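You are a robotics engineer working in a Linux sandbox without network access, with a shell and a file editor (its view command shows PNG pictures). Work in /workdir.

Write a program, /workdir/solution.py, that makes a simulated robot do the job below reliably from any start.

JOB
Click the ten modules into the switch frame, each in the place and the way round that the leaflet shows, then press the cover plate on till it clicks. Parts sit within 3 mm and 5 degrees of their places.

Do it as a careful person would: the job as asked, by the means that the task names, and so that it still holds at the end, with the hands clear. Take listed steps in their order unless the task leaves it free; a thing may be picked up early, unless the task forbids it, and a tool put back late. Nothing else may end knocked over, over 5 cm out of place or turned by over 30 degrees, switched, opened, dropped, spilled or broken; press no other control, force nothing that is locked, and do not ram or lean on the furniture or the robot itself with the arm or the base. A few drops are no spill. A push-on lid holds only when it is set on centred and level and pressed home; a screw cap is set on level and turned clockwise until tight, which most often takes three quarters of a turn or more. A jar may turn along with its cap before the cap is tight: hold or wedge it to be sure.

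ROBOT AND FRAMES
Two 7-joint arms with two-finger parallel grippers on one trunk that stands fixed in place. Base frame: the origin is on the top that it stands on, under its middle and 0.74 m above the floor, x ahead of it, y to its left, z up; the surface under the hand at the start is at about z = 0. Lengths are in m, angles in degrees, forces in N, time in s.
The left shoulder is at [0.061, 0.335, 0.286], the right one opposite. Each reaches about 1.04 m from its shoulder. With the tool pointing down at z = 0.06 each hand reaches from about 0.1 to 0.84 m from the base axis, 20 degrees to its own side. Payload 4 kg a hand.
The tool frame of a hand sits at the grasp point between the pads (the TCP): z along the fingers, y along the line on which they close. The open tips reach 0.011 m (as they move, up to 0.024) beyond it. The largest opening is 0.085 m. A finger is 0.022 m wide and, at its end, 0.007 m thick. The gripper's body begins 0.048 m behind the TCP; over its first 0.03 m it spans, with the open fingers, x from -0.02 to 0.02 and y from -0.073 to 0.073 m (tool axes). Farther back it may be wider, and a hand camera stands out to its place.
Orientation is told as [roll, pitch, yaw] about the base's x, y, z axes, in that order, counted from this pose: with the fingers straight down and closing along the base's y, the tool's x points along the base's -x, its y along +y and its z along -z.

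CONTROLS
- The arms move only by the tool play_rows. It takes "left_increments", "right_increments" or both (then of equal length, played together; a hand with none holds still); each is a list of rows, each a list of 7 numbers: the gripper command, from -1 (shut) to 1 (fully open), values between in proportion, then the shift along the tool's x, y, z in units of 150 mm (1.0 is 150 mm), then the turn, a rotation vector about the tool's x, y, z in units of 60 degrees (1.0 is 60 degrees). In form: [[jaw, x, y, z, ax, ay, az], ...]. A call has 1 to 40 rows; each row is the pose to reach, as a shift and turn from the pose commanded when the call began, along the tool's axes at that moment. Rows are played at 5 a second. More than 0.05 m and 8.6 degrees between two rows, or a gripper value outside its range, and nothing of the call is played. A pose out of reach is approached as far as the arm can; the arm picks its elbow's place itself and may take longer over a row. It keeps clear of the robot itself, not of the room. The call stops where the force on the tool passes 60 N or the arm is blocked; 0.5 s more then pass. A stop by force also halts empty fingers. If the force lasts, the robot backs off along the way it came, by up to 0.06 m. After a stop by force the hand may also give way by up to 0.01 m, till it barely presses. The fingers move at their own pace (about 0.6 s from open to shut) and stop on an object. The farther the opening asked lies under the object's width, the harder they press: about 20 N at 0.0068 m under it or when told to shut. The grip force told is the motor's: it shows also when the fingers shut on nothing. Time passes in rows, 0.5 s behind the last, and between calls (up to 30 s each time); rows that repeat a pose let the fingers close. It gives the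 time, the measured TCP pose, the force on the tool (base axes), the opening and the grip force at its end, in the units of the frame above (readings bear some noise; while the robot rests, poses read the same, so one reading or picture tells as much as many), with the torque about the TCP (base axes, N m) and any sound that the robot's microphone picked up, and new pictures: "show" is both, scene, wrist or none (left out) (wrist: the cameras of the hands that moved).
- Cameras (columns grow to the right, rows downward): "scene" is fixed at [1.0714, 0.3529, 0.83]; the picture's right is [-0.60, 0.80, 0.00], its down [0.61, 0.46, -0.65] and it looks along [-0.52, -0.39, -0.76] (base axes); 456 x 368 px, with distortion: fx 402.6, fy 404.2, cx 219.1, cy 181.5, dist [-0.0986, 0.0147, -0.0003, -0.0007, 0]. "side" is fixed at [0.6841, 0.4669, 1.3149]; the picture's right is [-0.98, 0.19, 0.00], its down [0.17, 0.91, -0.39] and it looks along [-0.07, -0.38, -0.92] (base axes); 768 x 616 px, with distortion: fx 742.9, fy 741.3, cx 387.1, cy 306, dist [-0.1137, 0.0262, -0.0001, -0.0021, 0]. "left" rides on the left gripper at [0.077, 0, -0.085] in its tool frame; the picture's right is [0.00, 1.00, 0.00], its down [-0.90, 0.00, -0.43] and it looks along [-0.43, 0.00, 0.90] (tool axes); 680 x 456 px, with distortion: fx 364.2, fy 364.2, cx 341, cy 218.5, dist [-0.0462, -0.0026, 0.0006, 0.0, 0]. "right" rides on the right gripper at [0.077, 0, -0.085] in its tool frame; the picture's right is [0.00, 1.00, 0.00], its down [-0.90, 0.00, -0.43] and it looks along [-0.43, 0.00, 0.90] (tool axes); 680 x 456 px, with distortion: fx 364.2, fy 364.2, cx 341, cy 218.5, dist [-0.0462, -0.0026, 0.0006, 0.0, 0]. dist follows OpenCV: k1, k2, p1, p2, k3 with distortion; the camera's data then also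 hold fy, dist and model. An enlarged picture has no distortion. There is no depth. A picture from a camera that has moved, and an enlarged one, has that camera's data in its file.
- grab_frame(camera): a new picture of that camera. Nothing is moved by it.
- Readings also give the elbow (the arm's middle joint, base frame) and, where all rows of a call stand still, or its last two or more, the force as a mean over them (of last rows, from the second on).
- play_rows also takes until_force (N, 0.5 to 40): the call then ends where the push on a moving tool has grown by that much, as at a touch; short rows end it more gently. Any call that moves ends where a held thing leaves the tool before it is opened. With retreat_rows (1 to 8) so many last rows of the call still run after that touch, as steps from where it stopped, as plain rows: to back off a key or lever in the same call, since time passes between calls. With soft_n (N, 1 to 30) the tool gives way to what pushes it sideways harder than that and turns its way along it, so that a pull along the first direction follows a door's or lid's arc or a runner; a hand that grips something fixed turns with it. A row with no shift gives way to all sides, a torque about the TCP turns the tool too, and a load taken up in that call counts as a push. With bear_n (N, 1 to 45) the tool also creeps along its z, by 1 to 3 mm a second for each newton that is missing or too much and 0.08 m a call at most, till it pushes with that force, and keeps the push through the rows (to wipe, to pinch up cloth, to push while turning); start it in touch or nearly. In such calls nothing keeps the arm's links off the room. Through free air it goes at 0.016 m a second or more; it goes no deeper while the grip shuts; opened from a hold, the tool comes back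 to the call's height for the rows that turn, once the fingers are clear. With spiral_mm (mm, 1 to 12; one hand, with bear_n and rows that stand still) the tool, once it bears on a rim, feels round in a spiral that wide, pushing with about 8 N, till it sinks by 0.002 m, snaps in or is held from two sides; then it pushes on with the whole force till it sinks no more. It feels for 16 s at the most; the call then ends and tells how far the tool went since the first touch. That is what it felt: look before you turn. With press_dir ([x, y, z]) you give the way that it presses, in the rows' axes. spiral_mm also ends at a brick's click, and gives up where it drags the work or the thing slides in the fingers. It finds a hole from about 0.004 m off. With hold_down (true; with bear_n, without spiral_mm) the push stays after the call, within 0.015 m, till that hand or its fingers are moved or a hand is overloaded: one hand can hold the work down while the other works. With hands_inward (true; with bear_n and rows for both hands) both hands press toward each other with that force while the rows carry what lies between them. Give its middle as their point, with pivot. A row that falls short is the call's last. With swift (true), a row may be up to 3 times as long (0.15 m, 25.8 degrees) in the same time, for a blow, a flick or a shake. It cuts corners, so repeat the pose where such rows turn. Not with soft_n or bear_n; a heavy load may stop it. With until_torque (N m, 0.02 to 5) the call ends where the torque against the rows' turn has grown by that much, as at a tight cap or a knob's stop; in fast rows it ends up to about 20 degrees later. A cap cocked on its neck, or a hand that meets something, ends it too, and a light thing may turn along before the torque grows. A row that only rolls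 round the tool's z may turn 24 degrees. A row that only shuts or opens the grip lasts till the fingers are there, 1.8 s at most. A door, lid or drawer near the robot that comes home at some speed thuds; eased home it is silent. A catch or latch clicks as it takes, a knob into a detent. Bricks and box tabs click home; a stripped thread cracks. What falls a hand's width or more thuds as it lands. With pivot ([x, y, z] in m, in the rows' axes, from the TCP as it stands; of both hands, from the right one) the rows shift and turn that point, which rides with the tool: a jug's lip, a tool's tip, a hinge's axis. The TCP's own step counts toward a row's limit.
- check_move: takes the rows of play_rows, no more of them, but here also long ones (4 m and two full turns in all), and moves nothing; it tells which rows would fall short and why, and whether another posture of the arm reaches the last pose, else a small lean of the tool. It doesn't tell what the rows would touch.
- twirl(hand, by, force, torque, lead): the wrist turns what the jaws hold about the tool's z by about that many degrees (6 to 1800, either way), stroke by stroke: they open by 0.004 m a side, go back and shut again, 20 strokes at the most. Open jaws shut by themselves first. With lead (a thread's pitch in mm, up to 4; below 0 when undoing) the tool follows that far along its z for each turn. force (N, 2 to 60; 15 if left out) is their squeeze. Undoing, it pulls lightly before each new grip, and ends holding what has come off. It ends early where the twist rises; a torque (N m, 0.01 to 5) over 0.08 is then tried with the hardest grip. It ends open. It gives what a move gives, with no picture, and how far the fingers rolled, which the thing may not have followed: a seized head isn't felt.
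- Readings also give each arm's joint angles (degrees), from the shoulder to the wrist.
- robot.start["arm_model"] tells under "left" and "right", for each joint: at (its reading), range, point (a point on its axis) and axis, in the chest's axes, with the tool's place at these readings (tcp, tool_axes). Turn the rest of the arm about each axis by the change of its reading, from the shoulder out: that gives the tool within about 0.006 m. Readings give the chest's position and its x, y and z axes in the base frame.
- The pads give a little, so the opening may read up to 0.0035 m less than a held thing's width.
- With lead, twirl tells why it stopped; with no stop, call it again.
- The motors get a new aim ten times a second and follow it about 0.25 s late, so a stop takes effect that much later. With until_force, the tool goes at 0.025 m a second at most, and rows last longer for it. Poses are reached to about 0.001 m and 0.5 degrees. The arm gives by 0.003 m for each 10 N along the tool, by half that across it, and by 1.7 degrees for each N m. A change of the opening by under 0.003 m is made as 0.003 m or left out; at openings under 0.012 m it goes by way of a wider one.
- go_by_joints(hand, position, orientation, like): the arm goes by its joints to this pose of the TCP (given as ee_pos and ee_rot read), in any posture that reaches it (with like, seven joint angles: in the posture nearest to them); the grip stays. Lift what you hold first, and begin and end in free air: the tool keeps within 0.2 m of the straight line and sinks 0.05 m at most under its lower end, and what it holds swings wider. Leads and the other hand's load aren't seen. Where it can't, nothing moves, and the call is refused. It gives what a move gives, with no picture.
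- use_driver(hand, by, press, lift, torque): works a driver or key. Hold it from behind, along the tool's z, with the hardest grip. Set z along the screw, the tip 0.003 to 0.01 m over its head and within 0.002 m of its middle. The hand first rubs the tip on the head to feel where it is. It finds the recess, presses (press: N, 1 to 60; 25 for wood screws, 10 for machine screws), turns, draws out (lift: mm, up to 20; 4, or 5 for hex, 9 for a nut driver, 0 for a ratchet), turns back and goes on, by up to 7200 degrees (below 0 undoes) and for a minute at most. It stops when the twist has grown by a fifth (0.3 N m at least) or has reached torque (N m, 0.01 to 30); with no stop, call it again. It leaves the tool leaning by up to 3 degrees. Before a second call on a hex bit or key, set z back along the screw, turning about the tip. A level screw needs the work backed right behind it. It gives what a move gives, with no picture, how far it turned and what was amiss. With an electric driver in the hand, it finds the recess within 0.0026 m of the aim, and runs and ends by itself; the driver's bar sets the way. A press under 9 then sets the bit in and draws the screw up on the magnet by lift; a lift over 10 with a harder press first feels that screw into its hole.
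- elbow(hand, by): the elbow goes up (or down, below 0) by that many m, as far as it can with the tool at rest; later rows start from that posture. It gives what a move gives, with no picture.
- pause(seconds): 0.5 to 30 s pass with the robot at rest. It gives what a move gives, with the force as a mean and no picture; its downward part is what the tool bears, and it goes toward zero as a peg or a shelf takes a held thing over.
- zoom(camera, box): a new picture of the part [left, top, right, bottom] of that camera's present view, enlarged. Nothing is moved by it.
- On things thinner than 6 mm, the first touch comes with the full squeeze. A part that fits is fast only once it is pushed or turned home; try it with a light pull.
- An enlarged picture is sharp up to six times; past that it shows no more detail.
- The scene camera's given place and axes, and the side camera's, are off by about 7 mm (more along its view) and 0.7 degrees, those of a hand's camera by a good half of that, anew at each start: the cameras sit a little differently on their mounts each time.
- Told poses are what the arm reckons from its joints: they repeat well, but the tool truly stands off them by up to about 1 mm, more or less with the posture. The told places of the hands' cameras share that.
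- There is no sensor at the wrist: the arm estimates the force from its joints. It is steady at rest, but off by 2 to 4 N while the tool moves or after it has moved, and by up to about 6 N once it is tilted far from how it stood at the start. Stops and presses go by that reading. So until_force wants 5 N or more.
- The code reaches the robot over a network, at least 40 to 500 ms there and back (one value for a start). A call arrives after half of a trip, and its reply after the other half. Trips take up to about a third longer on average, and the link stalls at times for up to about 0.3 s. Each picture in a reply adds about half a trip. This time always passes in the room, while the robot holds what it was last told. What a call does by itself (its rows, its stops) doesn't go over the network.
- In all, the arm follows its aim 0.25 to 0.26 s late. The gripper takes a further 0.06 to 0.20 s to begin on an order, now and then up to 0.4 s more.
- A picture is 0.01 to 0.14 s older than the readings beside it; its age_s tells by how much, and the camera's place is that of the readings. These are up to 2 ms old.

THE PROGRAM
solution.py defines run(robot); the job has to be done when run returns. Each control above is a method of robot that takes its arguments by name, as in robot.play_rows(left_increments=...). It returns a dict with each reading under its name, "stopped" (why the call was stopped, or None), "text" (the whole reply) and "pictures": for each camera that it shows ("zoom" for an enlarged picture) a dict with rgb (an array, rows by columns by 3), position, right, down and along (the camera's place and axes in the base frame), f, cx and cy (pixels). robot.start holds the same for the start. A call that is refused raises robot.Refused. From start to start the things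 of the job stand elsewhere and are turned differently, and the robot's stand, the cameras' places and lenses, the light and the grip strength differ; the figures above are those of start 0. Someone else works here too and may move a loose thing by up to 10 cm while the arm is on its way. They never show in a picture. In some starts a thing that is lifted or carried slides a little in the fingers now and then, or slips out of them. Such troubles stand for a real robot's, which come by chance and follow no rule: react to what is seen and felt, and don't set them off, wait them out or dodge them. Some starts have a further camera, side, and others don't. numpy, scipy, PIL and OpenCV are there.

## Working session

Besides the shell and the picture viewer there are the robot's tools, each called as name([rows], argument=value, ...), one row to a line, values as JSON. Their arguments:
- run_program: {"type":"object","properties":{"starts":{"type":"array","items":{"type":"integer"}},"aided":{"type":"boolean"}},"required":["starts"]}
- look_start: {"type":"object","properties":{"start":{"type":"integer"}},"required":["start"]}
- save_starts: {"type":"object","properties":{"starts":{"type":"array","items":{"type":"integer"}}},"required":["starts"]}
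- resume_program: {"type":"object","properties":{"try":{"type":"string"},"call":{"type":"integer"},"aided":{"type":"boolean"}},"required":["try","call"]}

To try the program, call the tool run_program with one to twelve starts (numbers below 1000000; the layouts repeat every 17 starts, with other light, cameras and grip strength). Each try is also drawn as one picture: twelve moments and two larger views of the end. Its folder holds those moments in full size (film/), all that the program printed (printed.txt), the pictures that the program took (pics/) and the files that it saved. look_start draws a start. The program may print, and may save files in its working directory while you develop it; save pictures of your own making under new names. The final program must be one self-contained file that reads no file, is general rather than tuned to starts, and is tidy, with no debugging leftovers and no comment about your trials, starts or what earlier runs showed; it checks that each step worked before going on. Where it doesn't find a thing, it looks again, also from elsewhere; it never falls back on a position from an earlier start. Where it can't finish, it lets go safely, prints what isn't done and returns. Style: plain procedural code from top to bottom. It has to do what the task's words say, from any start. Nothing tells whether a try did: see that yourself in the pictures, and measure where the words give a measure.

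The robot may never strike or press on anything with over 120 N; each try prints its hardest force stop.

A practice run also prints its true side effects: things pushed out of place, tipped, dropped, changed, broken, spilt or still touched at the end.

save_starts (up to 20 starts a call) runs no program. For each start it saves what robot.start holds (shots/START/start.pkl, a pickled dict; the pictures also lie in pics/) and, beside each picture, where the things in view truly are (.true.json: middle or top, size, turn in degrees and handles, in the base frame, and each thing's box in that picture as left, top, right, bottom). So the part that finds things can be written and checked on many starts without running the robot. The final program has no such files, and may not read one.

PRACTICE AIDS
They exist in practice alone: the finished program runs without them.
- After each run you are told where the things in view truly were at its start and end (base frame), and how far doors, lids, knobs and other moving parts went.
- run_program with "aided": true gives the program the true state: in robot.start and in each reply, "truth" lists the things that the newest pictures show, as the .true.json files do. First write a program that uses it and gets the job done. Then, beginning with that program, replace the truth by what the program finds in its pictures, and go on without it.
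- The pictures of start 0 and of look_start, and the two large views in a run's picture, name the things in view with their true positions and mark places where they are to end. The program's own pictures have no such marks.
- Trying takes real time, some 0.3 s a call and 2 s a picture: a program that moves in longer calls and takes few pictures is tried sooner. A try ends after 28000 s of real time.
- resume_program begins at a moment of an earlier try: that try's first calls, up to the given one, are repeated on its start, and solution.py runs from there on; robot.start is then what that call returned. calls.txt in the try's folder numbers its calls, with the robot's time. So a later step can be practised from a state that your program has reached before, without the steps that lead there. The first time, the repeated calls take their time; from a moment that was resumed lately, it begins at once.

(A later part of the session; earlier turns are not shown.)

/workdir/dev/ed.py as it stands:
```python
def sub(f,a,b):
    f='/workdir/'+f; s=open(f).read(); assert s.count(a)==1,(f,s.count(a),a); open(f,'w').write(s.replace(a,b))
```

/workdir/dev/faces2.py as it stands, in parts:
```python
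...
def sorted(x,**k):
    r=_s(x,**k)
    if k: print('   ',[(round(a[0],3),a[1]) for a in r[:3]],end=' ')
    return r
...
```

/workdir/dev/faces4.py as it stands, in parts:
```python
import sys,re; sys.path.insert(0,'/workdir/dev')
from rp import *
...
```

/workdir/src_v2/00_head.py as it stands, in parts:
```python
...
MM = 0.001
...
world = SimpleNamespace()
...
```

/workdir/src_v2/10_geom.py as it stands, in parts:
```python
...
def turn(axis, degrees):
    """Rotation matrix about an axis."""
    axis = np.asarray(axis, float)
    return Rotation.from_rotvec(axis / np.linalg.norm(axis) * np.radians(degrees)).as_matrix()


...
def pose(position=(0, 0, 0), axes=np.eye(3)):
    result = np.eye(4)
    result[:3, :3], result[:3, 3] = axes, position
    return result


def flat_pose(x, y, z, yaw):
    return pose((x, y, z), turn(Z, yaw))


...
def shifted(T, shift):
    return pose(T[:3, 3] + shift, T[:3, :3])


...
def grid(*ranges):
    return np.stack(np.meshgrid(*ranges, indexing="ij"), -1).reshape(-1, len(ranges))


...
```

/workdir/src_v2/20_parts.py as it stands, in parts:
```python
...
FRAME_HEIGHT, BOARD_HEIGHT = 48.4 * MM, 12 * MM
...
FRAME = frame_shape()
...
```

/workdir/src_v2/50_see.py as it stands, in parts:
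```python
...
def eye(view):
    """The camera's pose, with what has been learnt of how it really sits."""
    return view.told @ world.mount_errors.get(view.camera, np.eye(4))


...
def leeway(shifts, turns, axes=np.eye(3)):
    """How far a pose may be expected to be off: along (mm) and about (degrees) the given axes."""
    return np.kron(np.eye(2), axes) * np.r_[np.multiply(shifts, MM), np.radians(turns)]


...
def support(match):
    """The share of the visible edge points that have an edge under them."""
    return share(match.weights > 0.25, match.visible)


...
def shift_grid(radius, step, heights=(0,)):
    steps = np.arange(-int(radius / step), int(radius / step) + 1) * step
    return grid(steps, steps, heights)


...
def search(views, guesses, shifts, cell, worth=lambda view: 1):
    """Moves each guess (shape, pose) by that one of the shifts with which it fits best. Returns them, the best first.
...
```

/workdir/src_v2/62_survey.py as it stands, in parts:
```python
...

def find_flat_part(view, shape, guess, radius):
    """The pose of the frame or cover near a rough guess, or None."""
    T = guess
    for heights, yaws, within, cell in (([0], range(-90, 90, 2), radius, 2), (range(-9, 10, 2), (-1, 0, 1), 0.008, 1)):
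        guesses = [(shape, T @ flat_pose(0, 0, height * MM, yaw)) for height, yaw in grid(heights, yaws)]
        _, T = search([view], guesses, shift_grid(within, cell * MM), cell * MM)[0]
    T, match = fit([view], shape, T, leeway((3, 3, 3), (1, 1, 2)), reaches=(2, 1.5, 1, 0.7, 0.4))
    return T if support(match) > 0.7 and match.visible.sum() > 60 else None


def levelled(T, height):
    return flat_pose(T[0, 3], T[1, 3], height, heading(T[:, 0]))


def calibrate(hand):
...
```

```bash
cd /workdir && sed -n 150,400p src/30_arm.py; cat src/40_move.py
```

```text
def board_block():
    return block(world.frame, (-0.122, -0.087, -FRAME_HEIGHT), (0.122, 0.087, BOARD_HEIGHT - FRAME_HEIGHT))


def leaflet_blocks():
    half, slant = LEAFLET_WIDTH / 2 + 0.005, LEAFLET_HEIGHT / np.cos(np.radians(LEAFLET_LEAN))
    return [block(world.leaflet @ pose(axes=turn(X, -LEAFLET_LEAN)), (-half, 0, 0), (half, 0.01, slant)),
            block(world.leaflet, (-half, 0.12, 0), (half, LEAFLET_DEPTH, LEAFLET_HEIGHT)),
            block(world.leaflet, (-half, 0.06, 0), (half, 0.12, LEAFLET_HEIGHT / 2))]


def furniture():
    """The leaflet, the frame with its board, and the cover's battens, as far as they have been found."""
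    return leaflet_blocks() + ([] if world.frame is None else [frame_block(), board_block()]) + world.battens


def big_things():
    """What can hide a module on the bench."""
    return leaflet_blocks() + [frame_block()] + (part_blocks(world.cover) if world.cover else [])


def room_blocks():
    """The bench, the wall and the robot's stand."""
    bench, wall = block(pose(), (-2, -2, -1), (2, 2, 0)), block(world.wall, (-2, 0, 0), (2, 1, 2))
    return [bench, wall] + [beam(*line) for line in stand()]


def obstacles(hand, spare=None, as_now=False):
    """All that this hand and its arm must keep clear of, the other arm parked or as it is now.

    Spare is a part to leave out.
    """
    other = other_hand(hand)
    elbow, wrist, T = (each[0] for each in forward(other, joints(other) if as_now else world.parking[other]))
    blocks = [beam(world.arms[other].shoulder, elbow, 0.06), beam(elbow, wrist, 0.06),
              block(T, (-0.1, -0.1, -0.31), (0.1, 0.1, 0.03))]
    return stacked(blocks + room_blocks() + furniture() + all_part_blocks(spare) + world.clutter)


def stacked(blocks):
    poses, halves = (np.array(each) for each in zip(*blocks))
    return np.linalg.inv(poses), halves


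def clearance(balls, blocks):
    """The least distance from each set of balls to the stacked blocks."""
    backs, halves = blocks
    local = (balls[..., :3] @ backs[:, :3, :3].reshape(-1, 3).T).reshape(*balls.shape[:-1], -1, 3) + backs[:, :3, 3]
    beyond = np.abs(local) - halves
    distance = np.linalg.norm(np.maximum(beyond, 0), axis=-1) + np.minimum(beyond.max(-1), 0)
    return (distance.min(-1) - balls[..., 3]).min(-1)


def screened(points, eye, blocks):
    """Which points the stacked blocks hide from the eye."""
    backs, halves = blocks
    origins = backs[:, :3, :3] @ eye + backs[:, :3, 3]
    rays = np.einsum("bij,nj->nbi", backs[:, :3, :3], points - eye) + 1e-12
    near, far = (-np.sign(rays) * halves - origins) / rays, (np.sign(rays) * halves - origins) / rays
    return np.any(near.max(-1) < np.minimum(far.min(-1), 0.995), 1)


def screens_for(part=None):
    """The frame and all other parts, as stacked blocks that can hide this part."""
    others = [each for other in parts() if other is not part for each in solid_blocks(other)]
    return stacked(grown([frame_block()] + others, -MM / 2))


def best_posture(hand, T, blocks, near):
    """The easiest posture for this tool pose that keeps the arm clear, and its cost; near is the posture before."""
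    postures = backward(hand, T)
    if not len(postures):
        return None, np.inf
    room = clearance(link_balls(hand, postures), blocks)
    low, high = world.arms[hand].limits.T
    spare = np.minimum(postures - low, high - postures)
    elbows = forward(hand, postures)[0]
    cost = (np.abs(postures - near).max(1) / 100 + np.abs(postures - near).sum(1) / 400
            + 12 * (elbows[:, 2].max() - elbows[:, 2]) + 30 * np.maximum(0.1 - room, 0)
            + np.maximum(28 - spare, 0).sum(1) / 10 + np.maximum(45 - postures[:, 3], 0) / 15
            + np.maximum(np.abs(postures[:, 4]) - 90, 0) / 50 + np.where(room < 0.025, np.inf, 0))
    return postures[cost.argmin()], cost.min()


def direct_legs(hand, start, end):
    """The straight line in joint angles, cut into legs on which the tool goes straight enough for go_by_joints."""
    track = forward(hand, np.linspace(start, end, 15))[2][:, :3, 3]
    if (np.linalg.norm(track - np.linspace(track[0], track[-1], 15), axis=1).max() < 0.15
            and track[:, 2].min() > min(track[0, 2], track[-1, 2]) - 0.03):
        return [end]
    return direct_legs(hand, start, (start + end) / 2) + direct_legs(hand, (start + end) / 2, end)


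def room_on(hand, postures, balls, blocks):
    """The places of the tool in these postures, and the clearances of the hand and of the arm."""
    tools = forward(hand, postures)[2]
    rooms = clearance(placed(tools, balls), blocks), clearance(link_balls(hand, postures), blocks)
    return tools[:, :3, 3], np.column_stack(rooms)


def way_is_free(hand, way, balls, blocks, ends, growth, margins=(0.028, 0.04)):
    """Whether straight lines through these postures keep the hand and the arm clear by the margins.

    Ends holds the places and clearances at the outset and the goal; from there the clearance must grow at this rate.
    """
    for stride, (start, end) in product((6, 1), list(zip(way, way[1:]))):
        count = int(np.max(np.abs(end - start) / (1.5, 1.5, 1.5, 1.5, 3, 3, 5))) + 6
        places, room = room_on(hand, np.linspace(start, end, count)[stride // 2::stride], balls, blocks)
        needed = ends[1] - 0.004 + growth * np.linalg.norm(places[:, None] - ends[0], axis=2)[..., None]
        if np.any(room < np.minimum(needed.min(1), margins)):
            return False
    return True


def plan_way(hand, goal, balls, blocks, detour):
    """Postures that lead from the present one to the goal: straight, over a rise or, with detour, round about."""
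    start = joints(hand)
    ends = room_on(hand, np.array([start, goal]), balls, blocks)
    ways = [[start, goal]]
    for lift, stops in product(np.outer([3, 6, 10, 15, 22, 30], np.eye(7)[1]), ([0.5], [0.8], [0.2], [0, 1])):
        ways.append([start, *(start + np.outer(stops, goal - start) - lift), goal])
    for growth, way in product((0.2, 0.05), [] if detour else ways):
        if within_limits(hand, np.array(way))[1:-1].all() and way_is_free(hand, way, balls, blocks, ends, growth):
            return way
    trees = [[start]], [[goal]]
    for margins, spread in product(((0.028, 0.04), (0.018, 0.02)), np.repeat([8, 15, 25, 40], 2)):
        vias = start + world.random.uniform(0, 1, (60, 1)) * (goal - start) + world.random.normal(0, spread, (60, 7))
        vias = vias[within_limits(hand, vias)]
        tools = forward(hand, vias)[2]
        vias = vias[(clearance(placed(tools, balls), blocks) > 0.05) & (tools[:, 2, 2] < -0.4)]
        for via in sorted(vias, key=lambda q: np.abs(q - start).max() + np.abs(q - goal).max()):
            links = [next((way for way in tree[:1] + sorted(tree[1:], key=lambda way: np.abs(way[-1] - via).sum())[:2]
                           if way_is_free(hand, [way[-1], via], balls, blocks, ends, 0.03, margins)), None)
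                     for tree in trees]
            if all(links):
                return links[0] + [via] + links[1][::-1]
            for tree, way in zip(trees, links):
                if way:
                    tree.append(way + [via])
    raise Setback("no free way for the arm")


# ---------------------------------------------------------------- moving

def command(name, **arguments):
    """Calls the robot and keeps its readings."""
    try:
        reply = getattr(world.robot, name)(**arguments)
    except world.robot.Refused as refusal:
        raise Setback(f"{name} was refused: {refusal}") from None
    world.now.update(reply)
    world.clicks += any(word in str(reply.get("heard")) for word in ("snap", "click"))
    return reply


def other_hand(hand):
    return HANDS[hand == HANDS[0]]


def tool(hand):
    axes = Rotation.from_euler("xyz", world.now[hand + "_ee_rot"], degrees=True).as_matrix()
    return pose(world.now[hand + "_ee_pos"], axes @ DOWN)


def joints(hand):
    return np.array(world.now[hand + "_joint angles"], float)


def opening(hand):
    return world.now[hand + "_finger_gap"]


def slide(hand, T=None, gap=None, step=0.02, rest=2, **options):
    """Moves the tool straight to T, with the fingers told to take this gap, and lets it come to rest."""
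    if gap is not None:
        world.gaps[hand] = gap
    change = np.eye(4) if T is None else np.linalg.inv(tool(hand)) @ T
    shift, twist = change[:3, 3], Rotation.from_matrix(change[:3, :3]).as_rotvec(degrees=True)
    count = int(min(max(np.linalg.norm(shift) / step, np.linalg.norm(twist) / 4), 39 - rest)) + 1
    jaw = 2 * world.gaps[hand] / FULL_OPENING - 1
    rows = [np.r_[jaw, part * shift / 0.15, part * twist / 60].tolist()
            for part in np.minimum(np.arange(1, count + rest + 1) / count, 1)]
    return command("play_rows", **{hand + "_increments": rows}, **options)


def slide_exactly(hand, T, **options):
    for _ in range(3):
        distance, angle = apart(tool(hand), T)
        if distance < 0.5 * MM and angle < 0.4:
            return
        if slide(hand, T, **options)["stopped"]:
            raise Setback("the hand met something")


def lower(hand, T, force=10):
    """Moves slowly to T, or until the hand is pushed back. Returns how far above T it has stopped."""
    slide(hand, T, step=0.005, until_force=force)
    return tool(hand)[2, 3] - T[2, 3]


def rise(hand, height):
    """Lifts the tool straight up. After a hard push one move falls short."""
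    T = shifted(tool(hand), height * Z)
    slide(hand, T, step=0.012, rest=1)
    if apart(tool(hand), T)[0] > 0.005:
        slide(hand, T, step=0.012, rest=1)


def travel(hand, T, posture, load=np.zeros((0, 4)), spare=None):
    """Goes through free air to the tool pose T; load is what the hand holds, as balls in the tool frame."""
    balls = np.vstack([hand_balls(opening(hand)), load])
    for attempt in range(4):
        way = plan_way(hand, posture, balls, obstacles(hand, spare, as_now=True), detour=attempt > 0)
        legs = [leg for start, end in zip(way, way[1:]) for leg in direct_legs(hand, start, end)]
        try:
            for like, goal in zip(legs, list(forward(hand, legs)[2][:-1]) + [T]):
                angles = Rotation.from_matrix(goal[:3, :3] @ DOWN).as_euler("xyz", degrees=True)
                reply = command("go_by_joints", hand=hand, position=goal[:3, 3].tolist(),
                                orientation=angles.tolist(), like=like.tolist())
                if reply["stopped"]:
                    break
        except Setback:
            continue
        if apart(tool(hand), T)[0] > 0.01:
            raise Setback("the arm was stopped on its way")
        return
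    raise Setback("the arm found no way")


def parking_posture(hand):
    """A posture with the hand drawn up before its own shoulder, out of the other one's way."""
    shoulder = world.arms[hand].shoulder
    blocks = stacked(room_blocks() + furniture())
    choices = []
    for outward, yaw in grid([0.1, 0.05, 0, -0.05, -0.1], [0, 90]):
        T = pose(shoulder + [0.21, outward * np.sign(shoulder[1]), 0.09], turn(Z, yaw) @ DOWN)
        if clearance(np.array([[*T[:3, 3] + 0.1 * Z, 0.11]]), blocks) > 0.03:
            posture, cost = best_posture(hand, T, blocks, np.array([0, -15, 0, 110, 0, 85, 90]))
            choices.append((cost - 6 * outward, posture))
    return cheapest(choices, "no place to park the arm")[1]


def park(hand):
    posture = np.append(world.parking[hand][:6], joints(hand)[6].clip(-160, 160))
    travel(hand, forward(hand, posture)[2][0], posture)
    world.parked.add(hand)


def working_hand():
    return min(HANDS, key=lambda hand: hand in world.parked)


def take_turn(hand):
    """Makes this hand the working one."""
    if other_hand(hand) not in world.parked:
        park(other_hand(hand))
    world.parked.discard(hand)


def cheapest(choices, complaint):
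    """The choice with the lowest cost, which is its first entry."""
    best = min(choices, key=first, default=(np.inf,))
    if best[0] == np.inf:
        raise Setback(complaint)
    return best
```

```bash
cd /workdir && cat src/70_handle.py src/80_cover.py
```

```text
# ---------------------------------------------------------------- picking parts up and setting them down

STAND_OFF = 0.06  # from here the hand looks at what it is about to take, and here it arrives with what it brings
PAD_HALF_WIDTH = 11 * MM


def holds(part):
    """The ways to hold a part as it lies, the best first: the closing axis, and a box as its middle and half sizes."""
    if part.shape is COVER:
        return [(Y, np.array([x, 0, -4]) * MM, np.array([25, 13.1, 4]) * MM) for x in (0, -27, 27, -45, 45)]
    wider = WIDER * part.double
    flange, body = ((0, 0, 26.5), (11 + wider, 22.3, 4.5)), ((0, 0, 11), (9.3 + wider, 19, 11))
    whole = (0, 0, 16.5), (9.3 + wider, 19, 16.5 + 2.5 * part.double)
    ways = {"upright": ((Y, flange), (X, flange)), "side": ((Y, flange), (Z, whole)),
            "end": ((X, flange), (Z, whole)), "face": ((Y, body), (X, body))}
    central = [(axis, *np.multiply(box, MM)) for axis, box in ways[part.way]]
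    shifts = [(7 + wider) * MM * X if axis is Y else 14 * MM * Y for axis, _, _ in central]
    return central + [(axis, middle + side * shift, half - shift)
                      for (axis, middle, half), shift in zip(central, shifts) for side in (-1, 1)]


def grips(part, hold, tilts, floor=3.5 * MM):
    """Grips for one hold, tilted about its closing axis, with the fingertips as deep as the floor's height allows.

    A grip has the tool's pose in the part's frame, the width held, its tilt, and by how much it may stop short.
    """
    axis, point, half = hold
    closing, middle, width = part.pose[:3, :3] @ axis, apply(part.pose, point), 2 * half @ axis
    level = np.cross(closing, -Z) / np.linalg.norm(closing[:2])
    pad = grid(np.arange(-10.5, 11), [0], np.arange(-24.5, 0)) * MM + tip_depth(width) * Z  # a point for each square mm
    for tilt, flip in grid(tilts, (0, 180)):
        axes = np.c_[level, closing, np.cross(level, closing)] @ turn(Z, flip) @ turn(Y, tilt)
        corner = middle[2] - PAD_HALF_WIDTH * abs(axes[2, 0])
        depth = min((floor - corner) / axes[2, 2], 6 * MM)
        T = np.linalg.inv(part.pose) @ pose(middle + axes[:, 2] * (depth - tip_depth(width)), axes)
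        shortfalls = [less for less in np.arange(0, 0.02, 2 * MM)
                      if np.all(np.abs(apply(backed_off(T, less), pad) - point) < half, 1).sum() > (80 if less else 40)]
        yield SimpleNamespace(pose=T, width=width, tilt=tilt, shortfalls=shortfalls)


def backed_off(T, distance=STAND_OFF):
    return T @ pose((0, 0, -distance))


def reach_cost(hand, T, before, blocks, near, least_bend=0):
    """The posture for the pose before T, and the cost of going there from near and on to T."""
    posture, cost = best_posture(hand, T, blocks, near)
    if cost == np.inf or posture[3] < least_bend:
        return None, np.inf
    outset, more = best_posture(hand, before, blocks, posture)
    if more == np.inf or np.abs(outset - posture).max() > 35:
        return None, np.inf
    return outset, cost + more / 2


def body_balls(gap):
    """The hand without its fingers."""
    balls = hand_balls(gap)
    return balls[balls[:, 3] > 0.01]


def finger_room(T, width, blocks):
    """The opening to use round a thing of this width at T, and a cost that grows as the room for the hand shrinks."""
    poses = np.array([backed_off(T, distance) for distance in (0, 0.012, 0.03, STAND_OFF)] + [shifted(T, 0.03 * Z)])
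    if clearance(placed(T, hand_balls(width)), blocks) > 0.3 * MM:
        for spare, margin, cost in ((0.015, 2 * MM, 0), (0.008, 2 * MM, 2), (0.005, 0.8 * MM, 5)):
            balls = hand_balls(width + spare)
            balls[balls[:, 3] > 0.01, 3] += 0.006
            if clearance(placed(poses, balls), blocks).min() > margin:
                return width + spare, cost
    return None, np.inf


def pick_choices(part, all_grips):
    """The hands and grips that can take the part, the easiest first."""
    choices = []
    for hand in HANDS:
        blocks = obstacles(hand, part)
        for grip in all_grips:
            for less in grip.shortfalls:
                T = backed_off(part.pose @ grip.pose, less)
                gap, cost = finger_room(T, grip.width, blocks)
                if gap and clearance(placed(T, body_balls(gap)), stacked(part_blocks(part)[:1])) > 0.004:
                    posture, more = reach_cost(hand, T, backed_off(T), blocks, joints(hand))
                    cost += more + less / (2 * MM) + (hand in world.parked)
                    cost += world.random.uniform(0, 2 * failures(part))
                    choices.append(SimpleNamespace(cost=cost, hand=hand, pose=backed_off(grip.pose, less), gap=gap,
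                                                   width=grip.width, tilt=grip.tilt, posture=posture, blocks=blocks))
                    break
    return sorted((choice for choice in choices if choice.cost < np.inf), key=lambda choice: choice.cost)


def free_spots(hand, part, count=10):
    """Bare places on the bench, near the frame and in easy reach of the hand, each with a cost."""
    things = furniture() + world.clutter + all_part_blocks(spare=part)
    bare = (world.bare | cells_in(part_blocks(part), 0.015)) & work_area() & ~cells_in(things)
    room = cv2.distanceTransform(np.uint8(bare), cv2.DIST_L2, 5) * CELL - part.shape.radius
    reach = np.linalg.norm(CELLS - world.arms[hand].shoulder[:2], axis=2)
    costs = (4 * np.linalg.norm(CELLS - world.frame[:2, 3], axis=2) + 15 * np.maximum(np.abs(reach - 0.48) - 0.08, 0)
             + 40 * np.maximum(0.05 - room, 0) + np.where(room < 0.015, np.inf, 0))
    spots = []
    while len(spots) < count and costs.min() < np.inf:
        spot = CELLS.reshape(-1, 2)[costs.argmin()]
        spots.append((spot, costs.min() + 2 * troubles_at(spot)))
        costs[cells_near(spot, 0.06)] = np.inf
    return spots


def onward_cost(pick, part, T):
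    """How hard it would be to go on with the part if it lay at T: to turn it up further, or to lift it upright."""
    lying = make_part(part.shape, T)
    hold, tilts = {"upright": (0, [0]), "face": (1, (-50, 50))}.get(lying.way, (0, (-40, 40)))
    all_grips = [grip for grip in grips(lying, holds(lying)[hold], tilts) if grip.pose[2, 2] < 0 or lying.way == "face"]
    return min(best_posture(pick.hand, T @ grip.pose, pick.blocks, world.parking[pick.hand])[1]
               + finger_room(T @ grip.pose, grip.width, pick.blocks)[1] for grip in all_grips)


def rest_poses(part, way):
    """The poses in which the part lies this way, but for turns about the vertical."""
    return [rest_pose(part.shape, way) @ flip for flip in (pose(), HALF_TURN)[:1 + (way in ("side", "end"))]]


def set_down_choice(part, pick, way):
    """The cheapest place and turn for setting the part down this way up: cost, its pose there and the posture."""
    choices = []
    for rest in rest_poses(part, way):
        tilt = np.degrees(np.arccos(-(rest @ pick.pose)[2, 2].clip(-1, 1)))
        for (spot, cost), yaw in product(free_spots(pick.hand, part) if tilt < 62 else [], range(0, 360, 30)):
            target = flat_pose(*spot, 0, yaw) @ rest
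            T = target @ pick.pose
            cost += finger_room(T, pick.width, pick.blocks)[1] + (tilt / 35) ** 2
            if cost < min(choices, key=first, default=[np.inf])[0]:
                posture, more = reach_cost(pick.hand, T, shifted(T, STAND_OFF * Z), pick.blocks, pick.posture)
                if more < np.inf:
                    choices.append((cost + more + min(onward_cost(pick, part, target), 20), target, posture))
    return min(choices, key=first, default=(np.inf, None, None))


def plan_move(module):
    """How to bring the module to a better place, upright if it can be: the pick, its pose and the posture, or None.

    After each failure another hold is tried first.
    """
    options = holds(module)
    skipped = failures(module) % len(options)
    options = options[skipped:] + options[:skipped]
    for way, hold in [*product(WAYS, options[:2]), *product(WAYS, options[2:])]:
        all_grips = [grip for grip in grips(module, hold, range(-50, 51, 10))
                     if min((rest @ grip.pose)[2, 2] for rest in rest_poses(module, way)) < -0.47]
        picks = sorted(pick_choices(module, all_grips),
                       key=lambda pick: pick.cost + (pick.tilt / 35) ** 2 * (way == module.way))
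        choices = []
        for pick in picks[:8]:
            cost, target, posture = set_down_choice(module, pick, way)
            if cost < np.inf:
                choices.append((pick.cost + (pick.tilt / 35) ** 2 + cost, pick, target, posture))
            if len(choices) == 3:
                break
        if choices:
            return min(choices, key=first)[1:]
    return None


def look_again(hand, part):
    """Corrects the part's pose from a close view, and reads a module's face. A part that is not there is forgotten."""
    shape = part.shape
    view = close_view(hand, middle_of(part), shape.radius + 0.02)
    freedom = leeway((3, 3, 1), (0.3, 0.3, 4)) if lies_flat(part) else leeway((3, 3, 2), (2, 2, 4))
    turns = [nudged(part.pose, np.radians([0, 0, 0, 0, 0, yaw])) for yaw in np.linspace(-0.36, 0.36, 7) / shape.radius]
    starts = [part.pose, search([view], [(shape, T) for T in turns], shift_grid(0.012, 0.8 * MM), 0.8 * MM)[0][1]]
    fits = [fit([view], shape, T, freedom, screens=screens_for(part)) for T in starts]
    likeness, T = max(((judge(view, shape, T, match)[0], T) for T, match in fits), key=first)
    if likeness < 0.62:
        forget(part)
        raise Setback("a part is not where it was")
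    part.pose = T
    if shape is not COVER and part.way == "upright":
        part.kind, part.pose = read_face(view, part) or (part.kind, T)


def identify(module):
    """Reads the face of an upright module."""
    hand = working_hand()
    if failures(module) or not sees(hand, middle_of(module), module):
        hand = bring_camera(middle_of(module), 0.22)
    look_again(hand, module)
    if module.kind is None:
        if failures(module) > 1:
            forget(module)
        raise Setback("a module's face could not be read")


def forget(part):
    world.modules = [other for other in world.modules if other is not part]
    world.cover = None if part is world.cover else world.cover
    world.lost_at = middle_of(part)


def follow_load():
    """Checks that the fingers still hold their part, and moves its pose along with them."""
    load = world.load
    load.part.pose = tool(load.hand) @ load.held
    if opening(load.hand) < 0.01:
        forget(load.part)
        world.load = None
        raise Setback("the part has slipped out of the fingers")


def pick_up(part, pick):
    """Takes the part and lifts it. It becomes the load, with held as its pose in the tool frame."""
    hand, kind = pick.hand, part.kind
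    take_turn(hand)
    slide(hand, gap=pick.gap, rest=0)
    travel(hand, backed_off(part.pose @ pick.pose), pick.posture)
    look_again(hand, part)
    T = part.pose @ pick.pose
    if part.kind != kind or apart(T, tool(hand))[1] > 25 or clearance(placed(T, hand_balls(pick.gap)), pick.blocks) < 0:
        raise Setback("the part cannot be taken as planned")
    slide(hand, backed_off(T, 0.035), rest=1)
    if lower(hand, T) > 1.5 * MM and lower(hand, T) > 3 * MM:
        forget(part)
        raise Setback("the fingers met something")
    slide(hand, gap=0, rest=0)
    if abs(opening(hand) - pick.width) > 5 * MM:
        forget(part)
        slide(hand, gap=pick.gap, rest=0)
        raise Setback("the part is not between the fingers")
    world.load = SimpleNamespace(hand=hand, part=part, held=np.linalg.inv(tool(hand)) @ part.pose)
    slide(hand, shifted(tool(hand), STAND_OFF * Z), step=0.012, rest=0)
    follow_load()


def carry(target, posture):
    """Brings the load to the stand-off over its target pose."""
    load = world.load
    points = apply(load.held, np.vstack([load.part.shape.corners, load.part.shape.points[::8]]))
    T = shifted(target, STAND_OFF * Z) @ np.linalg.inv(load.held)
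    travel(load.hand, T, posture, point_balls(points), load.part)
    follow_load()


def pose_in_fingers(view, shape, T, held):
    """The pose of a part that may have slid and turned from held between the pads of the tool at T, or None."""
    freedom = leeway((2, 1, 2), (0.7, 4, 0.7), T[:3, :3])
    results = []
    for slips in (grid([0], (0, 3, 6), (0, -5, 5)), grid(range(-8, 9, 4), (0, 4, 8), range(-24, 25, 6))):
        for x, z, angle in slips:
            about_pads = pose((x * MM, 0, 0.018 + z * MM), turn(Y, angle)) @ pose((0, 0, -0.018))
            found, match = fit([view], shape, T @ about_pads @ held, freedom, reaches=(2, 1.4, 1, 0.6, 0.4))
            likeness, contrast = judge(view, shape, found, match)
            doubt = np.dot(apart(found @ pose(shape.middle), T @ held @ pose(shape.middle)), (1 / 0.04, 1 / 80))
            score = likeness + contrast + 0.7 * support(match) + explained(match) / 60 - doubt
            results.append((score, likeness + support(match), found))
        _, quality, found = max(results, key=first)
        if quality > 1.7:
            break
    return found if quality > 1.2 else None


def measure_load():
    """Finds how the load sits in the fingers. Returns whether that is clear."""
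    follow_load()
    load = world.load
    view = close_view(load.hand, middle_of(load.part), load.part.shape.radius + 0.015)
    found = pose_in_fingers(view, load.part.shape, tool(load.hand), load.held)
    if found is not None:
        load.part.pose, load.held = found, np.linalg.inv(tool(load.hand)) @ found
    return found is not None


def let_go(hand, spare):
    """Opens the fingers by this much."""
    world.load = None
    slide(hand, gap=min(opening(hand) + spare, FULL_OPENING), rest=0)


def set_down(target, posture):
    """Carries the load to its target pose on the bench and leaves it there."""
    load = world.load
    carry(target, posture)
    measure_load()
    T = target @ np.linalg.inv(load.held)
    slide(load.hand, shifted(T, 0.045 * Z), rest=1)
    height = lower(load.hand, shifted(T, -MM * Z), force=8)
    follow_load()
    if height > 8 * MM:
        world.bare &= ~cells_near(target[:3, 3], 0.04)
        raise Setback("the place for the part is taken")
    load.part.pose = shifted(target, (tool(load.hand) - T)[:3, 3] * [1, 1, 0])
    load.part.way = way_of(target)
    let_go(load.hand, 0.015)
    slide(load.hand, backed_off(tool(load.hand)), step=0.012, rest=1)


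def tips_on(point, axes):
    """The tool pose with these axes that sets the lowest edge of the shut fingertips on the point."""
    low_side = -np.sign(axes[2, 0].round(2)) * axes[:, 0]
    return pose(point - axes[:, 2] * tip_depth(0) - low_side * [5 * MM, 5 * MM, PAD_HALF_WIDTH], axes)


def way_to_room(module):
    """The point on top of a module that no grip can take, and the shift that brings it toward more room."""
    points = apply(module.pose, module.shape.corners)
    top = np.append(middle_of(module)[:2], points[:, 2].max())
    things = stacked(furniture() + room_blocks()[1:] + all_part_blocks(module) + world.clutter)
    balls = point_balls(points)
    choices = []
    for direction in range(0, 360, 30):
        for length in range(10, 70, 10):
            shift = turn(Z, direction) @ X * length * MM
            if clearance(placed(pose(shift), balls), things) < min(clearance(balls, things), 0) - 2 * MM:
                break
            room = min(clearance(point_balls([top + shift + 0.015 * Z]), things), 0.06) + length * MM / 5
            reach = min(np.linalg.norm((top + shift - arm.shoulder)[:2]) for arm in world.arms.values())
            choices.append((max(reach, 0.8) - room + world.random.uniform(0, 0.01 * failures(module)), shift))
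    return top, cheapest(choices, "the module is wedged in")[1]


def plan_drag(part, top, shift):
    """The hand that can draw the part along, its pose on the part, and its posture before."""
    choices = []
    for hand in HANDS:
        blocks = obstacles(hand, part)
        for yaw, tilt in grid(range(0, 360, 20), range(-60, 61, 15)):
            T = tips_on(top, turn(Z, yaw) @ turn(Y, tilt) @ DOWN)
            if clearance(placed(np.array([T, shifted(T, shift), backed_off(T)]), hand_balls(0)), blocks).min() > 2 * MM:
                posture, cost = reach_cost(hand, T, backed_off(T), blocks, joints(hand))
                choices.append((cost + abs(tilt) / 15, hand, T, posture))
    return cheapest(choices, "no hand can get at the part")[1:]


def drag(part, top, shift):
    """Sets the shut fingertips on this point of the part, and draws it along by the shift."""
    hand, T, posture = plan_drag(part, top, shift)
    take_turn(hand)
    slide(hand, gap=0, rest=0)
    travel(hand, backed_off(T), posture)
    forget(part)
    slide(hand, backed_off(T, 0.02), rest=1)
    if lower(hand, backed_off(T, -4 * MM), force=6) < 0.01:
        slide(hand, shifted(tool(hand), shift), step=0.003, bear_n=7, press_dir=(-tool(hand)[2, :3]).tolist())
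    slide(hand, backed_off(tool(hand)), step=0.012, rest=1)


def move_module(module):
    """Sets the module down at a free place, upright if that can be done in one go. If no hold serves, drags it."""
    plan = plan_move(module) if failures(module) % 7 < 6 else None
    if plan is None:
        world.troubles.append(middle_of(module))
        return drag(module, *way_to_room(module))
    pick, target, posture = plan
    if way_of(target) == module.way:
        world.troubles.append(middle_of(module))
    pick_up(module, pick)
    set_down(target, posture)


def put_back():
    """Sets the load down at a free place, upright if it can be."""
    load = world.load
    rise(load.hand, max(0.1 - middle_of(load.part)[2], 0))
    measure_load()
    pick = SimpleNamespace(hand=load.hand, pose=np.linalg.inv(load.held), width=opening(load.hand),
                           posture=joints(load.hand), blocks=obstacles(load.hand, load.part))
    for way in WAYS:
        cost, target, posture = set_down_choice(load.part, pick, way)
        if cost < np.inf:
            return set_down(target, posture)
    raise Setback("there is no place for the part")


# ---------------------------------------------------------------- putting the cover on

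COVER_RELEASE = 4 * MM  # how far the fingers open to let the cover go


def release_pose(target, held):
    """The tool pose over the cover's target at which the fingers, in its windows, just clear the modules."""
    T, blocks = target @ np.linalg.inv(held), stacked(all_part_blocks(spare=world.cover))
    poses = np.array([shifted(T, lift * MM * Z) for lift in range(10, 40)])
    rooms = [clearance(placed(poses, hand_balls(COVER_BAR + spare)), blocks) for spare in (0, COVER_RELEASE)]
    return poses[np.argmax(np.min(rooms, 0) > MM)]


def plan_cover(cover):
    """How to take the cover by its middle bar to the frame: the pick, its target and the posture, or None."""
    choices = []
    for hold in holds(cover):
        underside = apply(cover.pose, hold[1])[2] - COVER_THICKNESS / 2
        all_grips = list(grips(cover, hold, range(-55, 56, 5), max(underside + 0.7 * MM, 2 * MM)))
        for pick, flip in product(pick_choices(cover, all_grips), (pose(), HALF_TURN)):
            target = seat(world.frame, "front") @ flip
            T = release_pose(target, np.linalg.inv(pick.pose))
            before = shifted(target, STAND_OFF * Z) @ pick.pose
            posture, cost = reach_cost(pick.hand, T, before, pick.blocks, pick.posture)
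            drop = (T - target @ pick.pose)[2, 3]
            sight = (T @ world.cameras[pick.hand].mount)[:3, 2]
            cost += (pick.tilt / 22) ** 2 + 6 * sight[2] + drop / (4 * MM) + abs(hold[1][0]) / 0.015
            cost += 20 * (flip is HALF_TURN)
            if cost < np.inf:
                choices.append((pick.cost + cost, pick, target, posture))
    return min(choices, key=first)[1:] if choices else None


def fit_cover(cover, pick, target, posture):
    """Holds the cover just over the modules, lines it up and lets it down round them."""
    hand = pick.hand
    pick_up(cover, pick)
    carry(target, posture)
    for height in (0.03, 0.012):
        if not measure_load():
            raise Setback("the cover has slid in the fingers")
        slide_exactly(hand, shifted(release_pose(target, world.load.held), height * Z))
    measure_load()
    T = release_pose(target, world.load.held)
    slide_exactly(hand, frame_as_seen(hand) @ np.linalg.inv(world.frame) @ T, step=0.005)
    follow_load()
    let_go(hand, COVER_RELEASE)
    cover.slot, cover.pose = "front", seat(world.frame, "front")
    rise(hand, STAND_OFF)
    check_seat(hand, cover)


def work_on_cover(cover):
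    """Puts the cover on. If no grip can take it, as when it lies askew on the modules, draws it toward its seat."""
    plan = plan_cover(cover)
    if plan:
        fit_cover(cover, *plan)
    else:
        shift = (world.frame - cover.pose)[:3, 3] * [1, 1, 0]
        drag(cover, cover.pose[:3, 3], shift / max(np.linalg.norm(shift) / 0.03, 1))
```

```bash
cd /workdir && cp -r src src_v3 && cat > dev/caltest.py <<'EOF'
import sys, glob, json, time, re
sys.path.insert(0,'dev')
src=sys.argv[1]
exec(''.join(open(f).read() for f in sorted(glob.glob('/workdir/%s/*.py'%src))))
np.set_printoptions(suppress=True,linewidth=200)
world.mount_errors={}
def load(f,cam):
    p=json.load(open(f)); rgb=cv2.imread(f[:-4]+'png')[:,:,::-1]
    axes = Rotation.from_matrix(np.c_[p["right"], p["down"], p["along"]]).as_matrix()
    smooth = cv2.GaussianBlur(rgb.astype(np.float32), (0, 0), 0.8)
    return SimpleNamespace(camera=cam, told=pose(p["position"], axes), f=p['f'], centre=np.array([p['cx'],p['cy']]), rgb=smooth, log=np.log(smooth + 15), open=np.ones(rgb.shape[:2], np.uint8))
_fit=fit; last=[None]
def fit(*a,**k): last[0]=_fit(*a,**k); return last[0]
rng=np.random.default_rng(0)
if __name__=='__main__':
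  for d in sorted(glob.glob('runs/02[179]_*')):
    fs=sorted(glob.glob(d+'/pics/*_zoom.json'))[:10]
    if len(fs)<10: continue
    m=re.search(r'cal \w+ \(([\d.]+) ',open(d+'/log.txt').read()); x=float(m[1])
    truth=flat_pose(.62,.022,FRAME_HEIGHT,0) if x>600 else flat_pose(.42,.022,FRAME_HEIGHT,0) if x>400 else flat_pose(.352,.242,FRAME_HEIGHT,45)
    out=[]; t=time.process_time()
    for f in fs:
        v=load(f,'x')
        # add a further error along the view
        extra=float(sys.argv[2])*rng.choice([-1,1])*MM
        v.told=v.told@pose((0,0,extra))
        g=shifted(truth,[*rng.normal(0,.006,2),0])
        T=find_flat_part(v,FRAME,g,.04); T,mt=last[0]
        out.append('%.2f%s'%(support(mt),'*' if support(mt)<.88 else ' '))
    print(d,' '.join(out),'%.1fs'%((time.process_time()-t)/10),flush=True)
EOF
(python3 dev/caltest.py src_v3 4 > /tmp/c_old.txt 2>&1 &) 
python3 - <<'EOF'
import sys; sys.path.insert(0,'/workdir/dev')
from ed import sub
sub('src/62_survey.py','''    """The pose of the frame or cover near a rough guess, or None."""
    T = guess
    for heights, yaws, within, cell in (([0], range(-90, 90, 2), radius, 2), (range(-9, 10, 2), (-1, 0, 1), 0.008, 1)):
        guesses = [(shape, T @ flat_pose(0, 0, height * MM, yaw)) for height, yaw in grid(heights, yaws)]
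        _, T = search([view], guesses, shift_grid(within, cell * MM), cell * MM)[0]
''','''    """The pose of the frame or cover near a rough guess, or None. It may seem nearer or farther than it is."""
    T, ray = guess, guess[:3, 3] - eye(view)[:3, 3]
    stages = (range(-12, 13, 6), range(-90, 90, 2), radius, 2 * MM), (range(-8, 9, 2), (-1, 0, 1), 5 * MM, MM)
    for depths, yaws, within, cell in stages:
        guesses = [(shape, shifted(T, depth * MM * ray / np.linalg.norm(ray)) @ pose(axes=turn(Z, yaw)))
                   for depth, yaw in grid(depths, yaws)]
        _, T = search([view], guesses, shift_grid(within, cell), cell)[0]
''')
EOF
python3 dev/caltest.py src 4 > /tmp/c_new.txt 2>&1; paste /tmp/c_old.txt /tmp/c_new.txt | cut -c1-200
```

```text
runs/027_start102 0.89  0.99  0.97  0.98  0.99  0.96  1.00  0.99  0.98  0.99  0.1s	runs/027_start102 0.89  0.99  0.97  0.98  0.99  0.96  1.00  0.99  0.98  0.99  0.3s
runs/027_start1029 0.97  0.99  1.00  1.00  0.99  0.92  0.99  1.00  1.00  0.99  0.1s	runs/027_start1029 0.97  0.99  1.00  1.00  0.99  0.92  0.99  1.00  1.00  0.99  0.3s
runs/027_start1132 0.91  0.99  0.75* 0.96  0.99  0.98  1.00  0.99  1.00  0.99  0.1s	runs/027_start1132 0.92  0.99  0.96  0.96  0.99  0.98  1.00  1.00  1.00  0.98  0.3s
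runs/027_start1235 0.96  0.99  0.99  1.00  0.99  0.97  0.97  0.98  0.99  1.00  0.1s	runs/027_start1235 0.96  0.99  0.99  1.00  0.99  0.97  0.97  0.97  0.99  1.00  0.3s
runs/027_start205 0.94  0.99  0.86* 1.00  0.99  0.98  0.99  1.00  1.00  0.99  0.1s	runs/027_start205 0.94  0.99  0.99  1.00  0.99  0.98  0.99  1.00  1.00  0.99  0.3s
runs/027_start308 0.97  1.00  1.00  0.97  0.99  0.98  1.00  0.98  0.97  1.00  0.1s	runs/027_start308 0.97  1.00  1.00  0.97  0.99  0.98  1.00  0.98  0.96  1.00  0.3s
runs/027_start411 0.98  1.00  0.98  0.97  1.00  0.99  1.00  0.80* 1.00  0.99  0.1s	runs/027_start411 0.98  1.00  0.98  0.71* 1.00  0.98  1.00  0.70* 1.00  0.99  0.3s
runs/027_start514 0.98  0.99  0.99  0.97  1.00  0.92  1.00  1.00  0.99  0.99  0.1s	runs/027_start514 0.98  0.99  0.99  0.96  1.00  0.92  1.00  1.00  0.99  0.99  0.3s
runs/027_start617 0.97  1.00  0.68* 1.00  0.99  0.82* 0.76* 0.68* 0.99  1.00  0.1s	runs/027_start617 0.96  1.00  0.77* 1.00  0.99  0.81* 0.99  1.00  0.98  1.00  0.3s
runs/027_start720 0.97  0.99  0.98  0.94  0.99  1.00  1.00  1.00  1.00  1.00  0.1s	runs/027_start720 0.98  0.99  0.98  0.94  0.99  1.00  1.00  1.00  1.00  1.00  0.3s
runs/027_start823 0.99  0.77* 0.72* 0.83* 0.98  0.98  0.99  1.00  0.97  0.97  0.1s	runs/027_start823 0.99  1.00  0.97  0.95  0.98  0.98  0.99  1.00  0.97  0.97  0.3s
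runs/027_start926 0.98  1.00  0.75* 1.00  1.00  0.98  0.99  1.00  1.00  1.00  0.1s	runs/027_start926 0.98  1.00  0.81* 1.00  0.64* 0.98  0.99  1.00  1.00  1.00  0.3s
runs/029_start1338 0.94  0.99  0.87* 0.94  0.99  0.95  1.00  0.96  0.99  0.97  0.1s	runs/029_start1338 0.95  0.99  0.96  0.94  0.99  0.96  1.00  0.96  0.99  0.97  0.3s
runs/029_start1441 0.98  1.00  0.99  0.98  1.00  0.94  0.99  0.99  0.99  0.99  0.1s	runs/029_start1441 0.98  1.00  0.99  0.98  1.00  0.94  0.99  0.99  0.99  0.99  0.3s
runs/029_start1544 0.94  0.99  0.99  1.00  0.96  0.92  0.98  1.00  0.99  0.99  0.1s	runs/029_start1544 0.94  0.99  0.99  1.00  0.96  0.93  0.98  1.00  0.99  0.99  0.3s
runs/029_start1647 0.98  0.99  1.00  1.00  0.99  0.86* 0.97  1.00  0.98  1.00  0.1s	runs/029_start1647 0.98  0.99  1.00  1.00  0.99  0.97  0.97  1.00  0.98  1.00  0.3s
runs/029_start1750 1.00  1.00  0.99  0.99  0.99  0.98  1.00  0.99  0.98  0.97  0.1s	runs/029_start1750 1.00  1.00  0.99  0.99  0.99  0.98  1.00  0.99  0.99  0.97  0.2s
runs/029_start20011 0.98  0.99  0.99  0.96  1.00  0.98  1.00  0.84* 0.99  0.99  0.1s	runs/029_start20011 0.98  0.99  0.99  0.96  1.00  0.98  1.00  0.99  0.99  0.99  0.3s
runs/029_start31337 0.94  1.00  0.81* 0.95  0.94  0.96  0.71* 0.99  0.69* 0.72* 0.1s	runs/029_start31337 0.94  1.00  0.96  0.95  0.94  0.96  0.99  1.00  0.95  0.98  0.3s
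runs/029_start40404 0.85* 0.70* 0.96  0.68* 0.98  0.96  0.99  0.68* 0.99  1.00  0.1s	runs/029_start40404 0.95  0.98  0.96  0.83* 0.98  0.97  0.99  0.99  0.99  1.00  0.3s
runs/029_start55555 0.99  0.97  0.97  1.00  1.00  0.94  0.99  0.93  0.89  0.99  0.1s	runs/029_start55555 0.99  0.97  0.97  1.00  1.00  0.94  0.99  0.92  0.93  0.99  0.3s
runs/029_start60606 0.92  1.00  0.96  0.95  1.00  0.94  1.00  0.98  0.95  0.96  0.1s	runs/029_start60606 0.91  1.00  0.96  0.95  1.00  0.94  1.00  0.99  0.94  0.96  0.3s
runs/029_start70707 0.99  1.00  0.84* 0.98  0.99  0.94  0.99  0.99  1.00  0.98  0.1s	runs/029_start70707 0.99  1.00  0.89  0.98  0.99  0.94  0.99  0.97  1.00  0.98  0.3s
runs/029_start80808 0.97  0.99  0.98  1.00  0.98  0.93  0.97  0.99  0.96  0.98  0.1s	runs/029_start80808 0.97  0.99  0.98  1.00  0.98  0.93  0.97  0.99  0.96  0.98  0.3s
```

```bash
cd /workdir && python3 - <<'EOF'
import sys; sys.path.insert(0,'/workdir/dev')
from ed import sub
s=open('src/62_survey.py').read()
a=s.index('def find_flat_part'); b=s.index('def levelled')
new='''def find_flat_part(view, shape, guess, radius):
    """The pose of the frame or cover near a rough guess, or None. It may seem nearer or farther than it is."""
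    poses, ray = [guess], guess[:3, 3] - eye(view)[:3, 3]
    stages = (range(-12, 13, 6), range(-90, 90, 2), radius, 2 * MM), (range(-16, 17, 2), (-1, 0, 1), 5 * MM, MM)
    for depths, yaws, within, cell in stages:
        guesses = [(shape, shifted(poses[0], depth * MM * ray / np.linalg.norm(ray)) @ pose(axes=turn(Z, yaw)))
                   for depth, yaw in grid(depths, yaws)]
        poses = [T for _, T in search([view], guesses, shift_grid(within, cell), cell)]
    fits = [fit([view], shape, T, leeway((3, 3, 3), (1, 1, 2)), reaches=(2, 1.5, 1, 0.7, 0.4)) for T in poses[:12]]
    T, match = max(fits, key=lambda each: support(each[1]))
    return T if support(match) > 0.7 and match.visible.sum() > 60 else None


'''
open('src/62_survey.py','w').write(s[:a]+new+s[b:])
sub('dev/caltest.py',"def fit(*a,**k): last[0]=_fit(*a,**k); return last[0]","""def fit(*a,**k):
    r=_fit(*a,**k)
    if last[0] is None or support(r[1])>support(last[0][1]): last[0]=r
    return r""")
sub('dev/caltest.py',"        T=find_flat_part","        last[0]=None; T=find_flat_part")
EOF
python3 dev/caltest.py src 4 > /tmp/c_new.txt 2>&1 & python3 dev/caltest.py src 8 > /tmp/c_new2.txt 2>&1; wait; paste /tmp/c_new.txt /tmp/c_new2.txt | cut -c1-200
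```

```text
runs/027_start102 0.90  0.99  0.97  0.98  0.99  0.97  1.00  1.00  0.98  0.99  0.3s	runs/027_start102 0.90  0.99  0.97  0.98  0.99  0.97  1.00  0.99  0.98  1.00  0.4s
runs/027_start1029 0.98  0.99  1.00  1.00  0.99  0.93  0.99  1.00  1.00  0.99  0.4s	runs/027_start1029 0.98  0.99  1.00  1.00  0.99  0.93  0.99  1.00  1.00  0.99  0.4s
runs/027_start1132 0.93  0.99  0.96  0.96  0.99  0.98  1.00  1.00  1.00  0.99  0.4s	runs/027_start1132 0.92  0.99  0.97  0.96  0.99  0.98  1.00  1.00  1.00  0.99  0.4s
runs/027_start1235 0.97  0.99  0.99  1.00  0.99  0.97  0.97  0.99  0.99  1.00  0.4s	runs/027_start1235 0.97  0.99  0.99  1.00  0.99  0.97  0.97  0.99  0.99  1.00  0.4s
runs/027_start205 0.95  0.99  0.99  1.00  0.99  0.99  1.00  1.00  1.00  0.99  0.4s	runs/027_start205 0.95  0.99  0.99  1.00  0.99  0.98  1.00  1.00  1.00  0.99  0.4s
runs/027_start308 0.97  1.00  1.00  0.97  0.99  0.98  1.00  0.98  0.97  1.00  0.4s	runs/027_start308 0.97  1.00  1.00  0.97  0.99  0.98  1.00  0.98  0.97  1.00  0.4s
runs/027_start411 0.99  1.00  0.98  0.96  1.00  0.99  1.00  0.99  1.00  1.00  0.4s	runs/027_start411 0.98  1.00  0.98  0.97  1.00  0.99  1.00  0.99  1.00  1.00  0.4s
runs/027_start514 0.98  0.99  0.99  0.97  1.00  0.93  1.00  1.00  0.99  0.99  0.4s	runs/027_start514 0.98  1.00  1.00  0.98  1.00  0.92  1.00  1.00  0.99  0.99  0.4s
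runs/027_start617 0.97  1.00  0.99  1.00  0.99  0.98  0.99  1.00  0.99  1.00  0.4s	runs/027_start617 0.97  1.00  0.81* 1.00  0.99  0.98  0.99  1.00  0.99  1.00  0.4s
runs/027_start720 0.98  1.00  0.98  0.98  0.99  1.00  1.00  1.00  1.00  1.00  0.4s	runs/027_start720 0.98  1.00  0.98  0.98  0.99  1.00  1.00  1.00  1.00  1.00  0.4s
runs/027_start823 0.99  1.00  0.97  0.95  0.98  0.98  0.99  1.00  0.97  0.97  0.4s	runs/027_start823 0.99  1.00  0.97  0.95  0.98  0.98  0.99  1.00  0.97  0.97  0.4s
runs/027_start926 0.98  1.00  0.99  1.00  1.00  0.99  0.99  1.00  1.00  1.00  0.4s	runs/027_start926 0.98  1.00  0.99  1.00  1.00  0.99  0.99  1.00  1.00  1.00  0.4s
runs/029_start1338 0.96  0.99  0.96  0.94  0.99  0.97  1.00  0.96  0.99  0.97  0.4s	runs/029_start1338 0.95  0.99  0.96  0.94  0.99  0.97  1.00  0.96  0.99  0.97  0.4s
runs/029_start1441 0.99  1.00  0.99  1.00  1.00  0.97  0.99  0.99  0.99  0.99  0.4s	runs/029_start1441 0.99  1.00  0.99  1.00  1.00  0.94  0.99  0.99  0.99  0.99  0.4s
runs/029_start1544 0.94  0.99  0.99  1.00  0.96  0.93  0.98  1.00  1.00  0.99  0.4s	runs/029_start1544 0.94  0.99  0.99  1.00  0.96  0.94  0.98  1.00  0.99  0.99  0.4s
runs/029_start1647 1.00  0.99  1.00  1.00  0.99  0.97  0.97  1.00  0.98  1.00  0.4s	runs/029_start1647 1.00  0.99  1.00  1.00  0.99  0.98  0.97  1.00  0.98  1.00  0.4s
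runs/029_start1750 1.00  1.00  0.99  0.99  0.99  0.98  1.00  1.00  0.99  0.97  0.4s	runs/029_start1750 1.00  1.00  0.99  0.99  0.99  0.98  1.00  1.00  0.98  0.98  0.4s
runs/029_start20011 0.99  0.99  0.99  0.96  1.00  0.98  1.00  1.00  0.99  0.99  0.4s	runs/029_start20011 0.99  0.99  0.99  0.96  1.00  0.98  1.00  1.00  0.99  0.99  0.4s
runs/029_start31337 0.94  1.00  0.96  0.95  0.94  0.97  0.99  1.00  0.95  0.98  0.4s	runs/029_start31337 0.94  1.00  0.96  0.95  0.94  0.97  0.99  1.00  0.96  0.98  0.4s
runs/029_start40404 0.96  0.98  0.99  0.98  0.98  0.97  0.99  0.99  0.99  1.00  0.4s	runs/029_start40404 0.95  0.98  0.97  0.98  0.98  0.97  1.00  0.99  0.99  1.00  0.4s
runs/029_start55555 0.99  0.97  0.97  1.00  1.00  0.95  0.99  0.93  0.93  0.99  0.4s	runs/029_start55555 0.99  0.98  0.97  1.00  1.00  0.95  0.99  0.93  0.94  0.99  0.4s
runs/029_start60606 0.93  1.00  0.96  0.97  1.00  0.94  1.00  1.00  0.95  0.96  0.4s	runs/029_start60606 0.93  1.00  0.96  0.97  1.00  0.94  1.00  1.00  0.95  0.96  0.4s
runs/029_start70707 0.99  1.00  0.99  0.98  1.00  0.94  0.99  0.98  1.00  0.98  0.4s	runs/029_start70707 0.99  1.00  0.99  0.98  1.00  0.98  0.99  0.98  1.00  0.98  0.3s
runs/029_start80808 0.97  0.99  0.98  1.00  0.98  0.93  0.97  0.99  0.96  0.98  0.3s	runs/029_start80808 0.97  0.99  0.98  1.00  0.98  0.94  0.97  0.99  0.96  0.98  0.3s
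```

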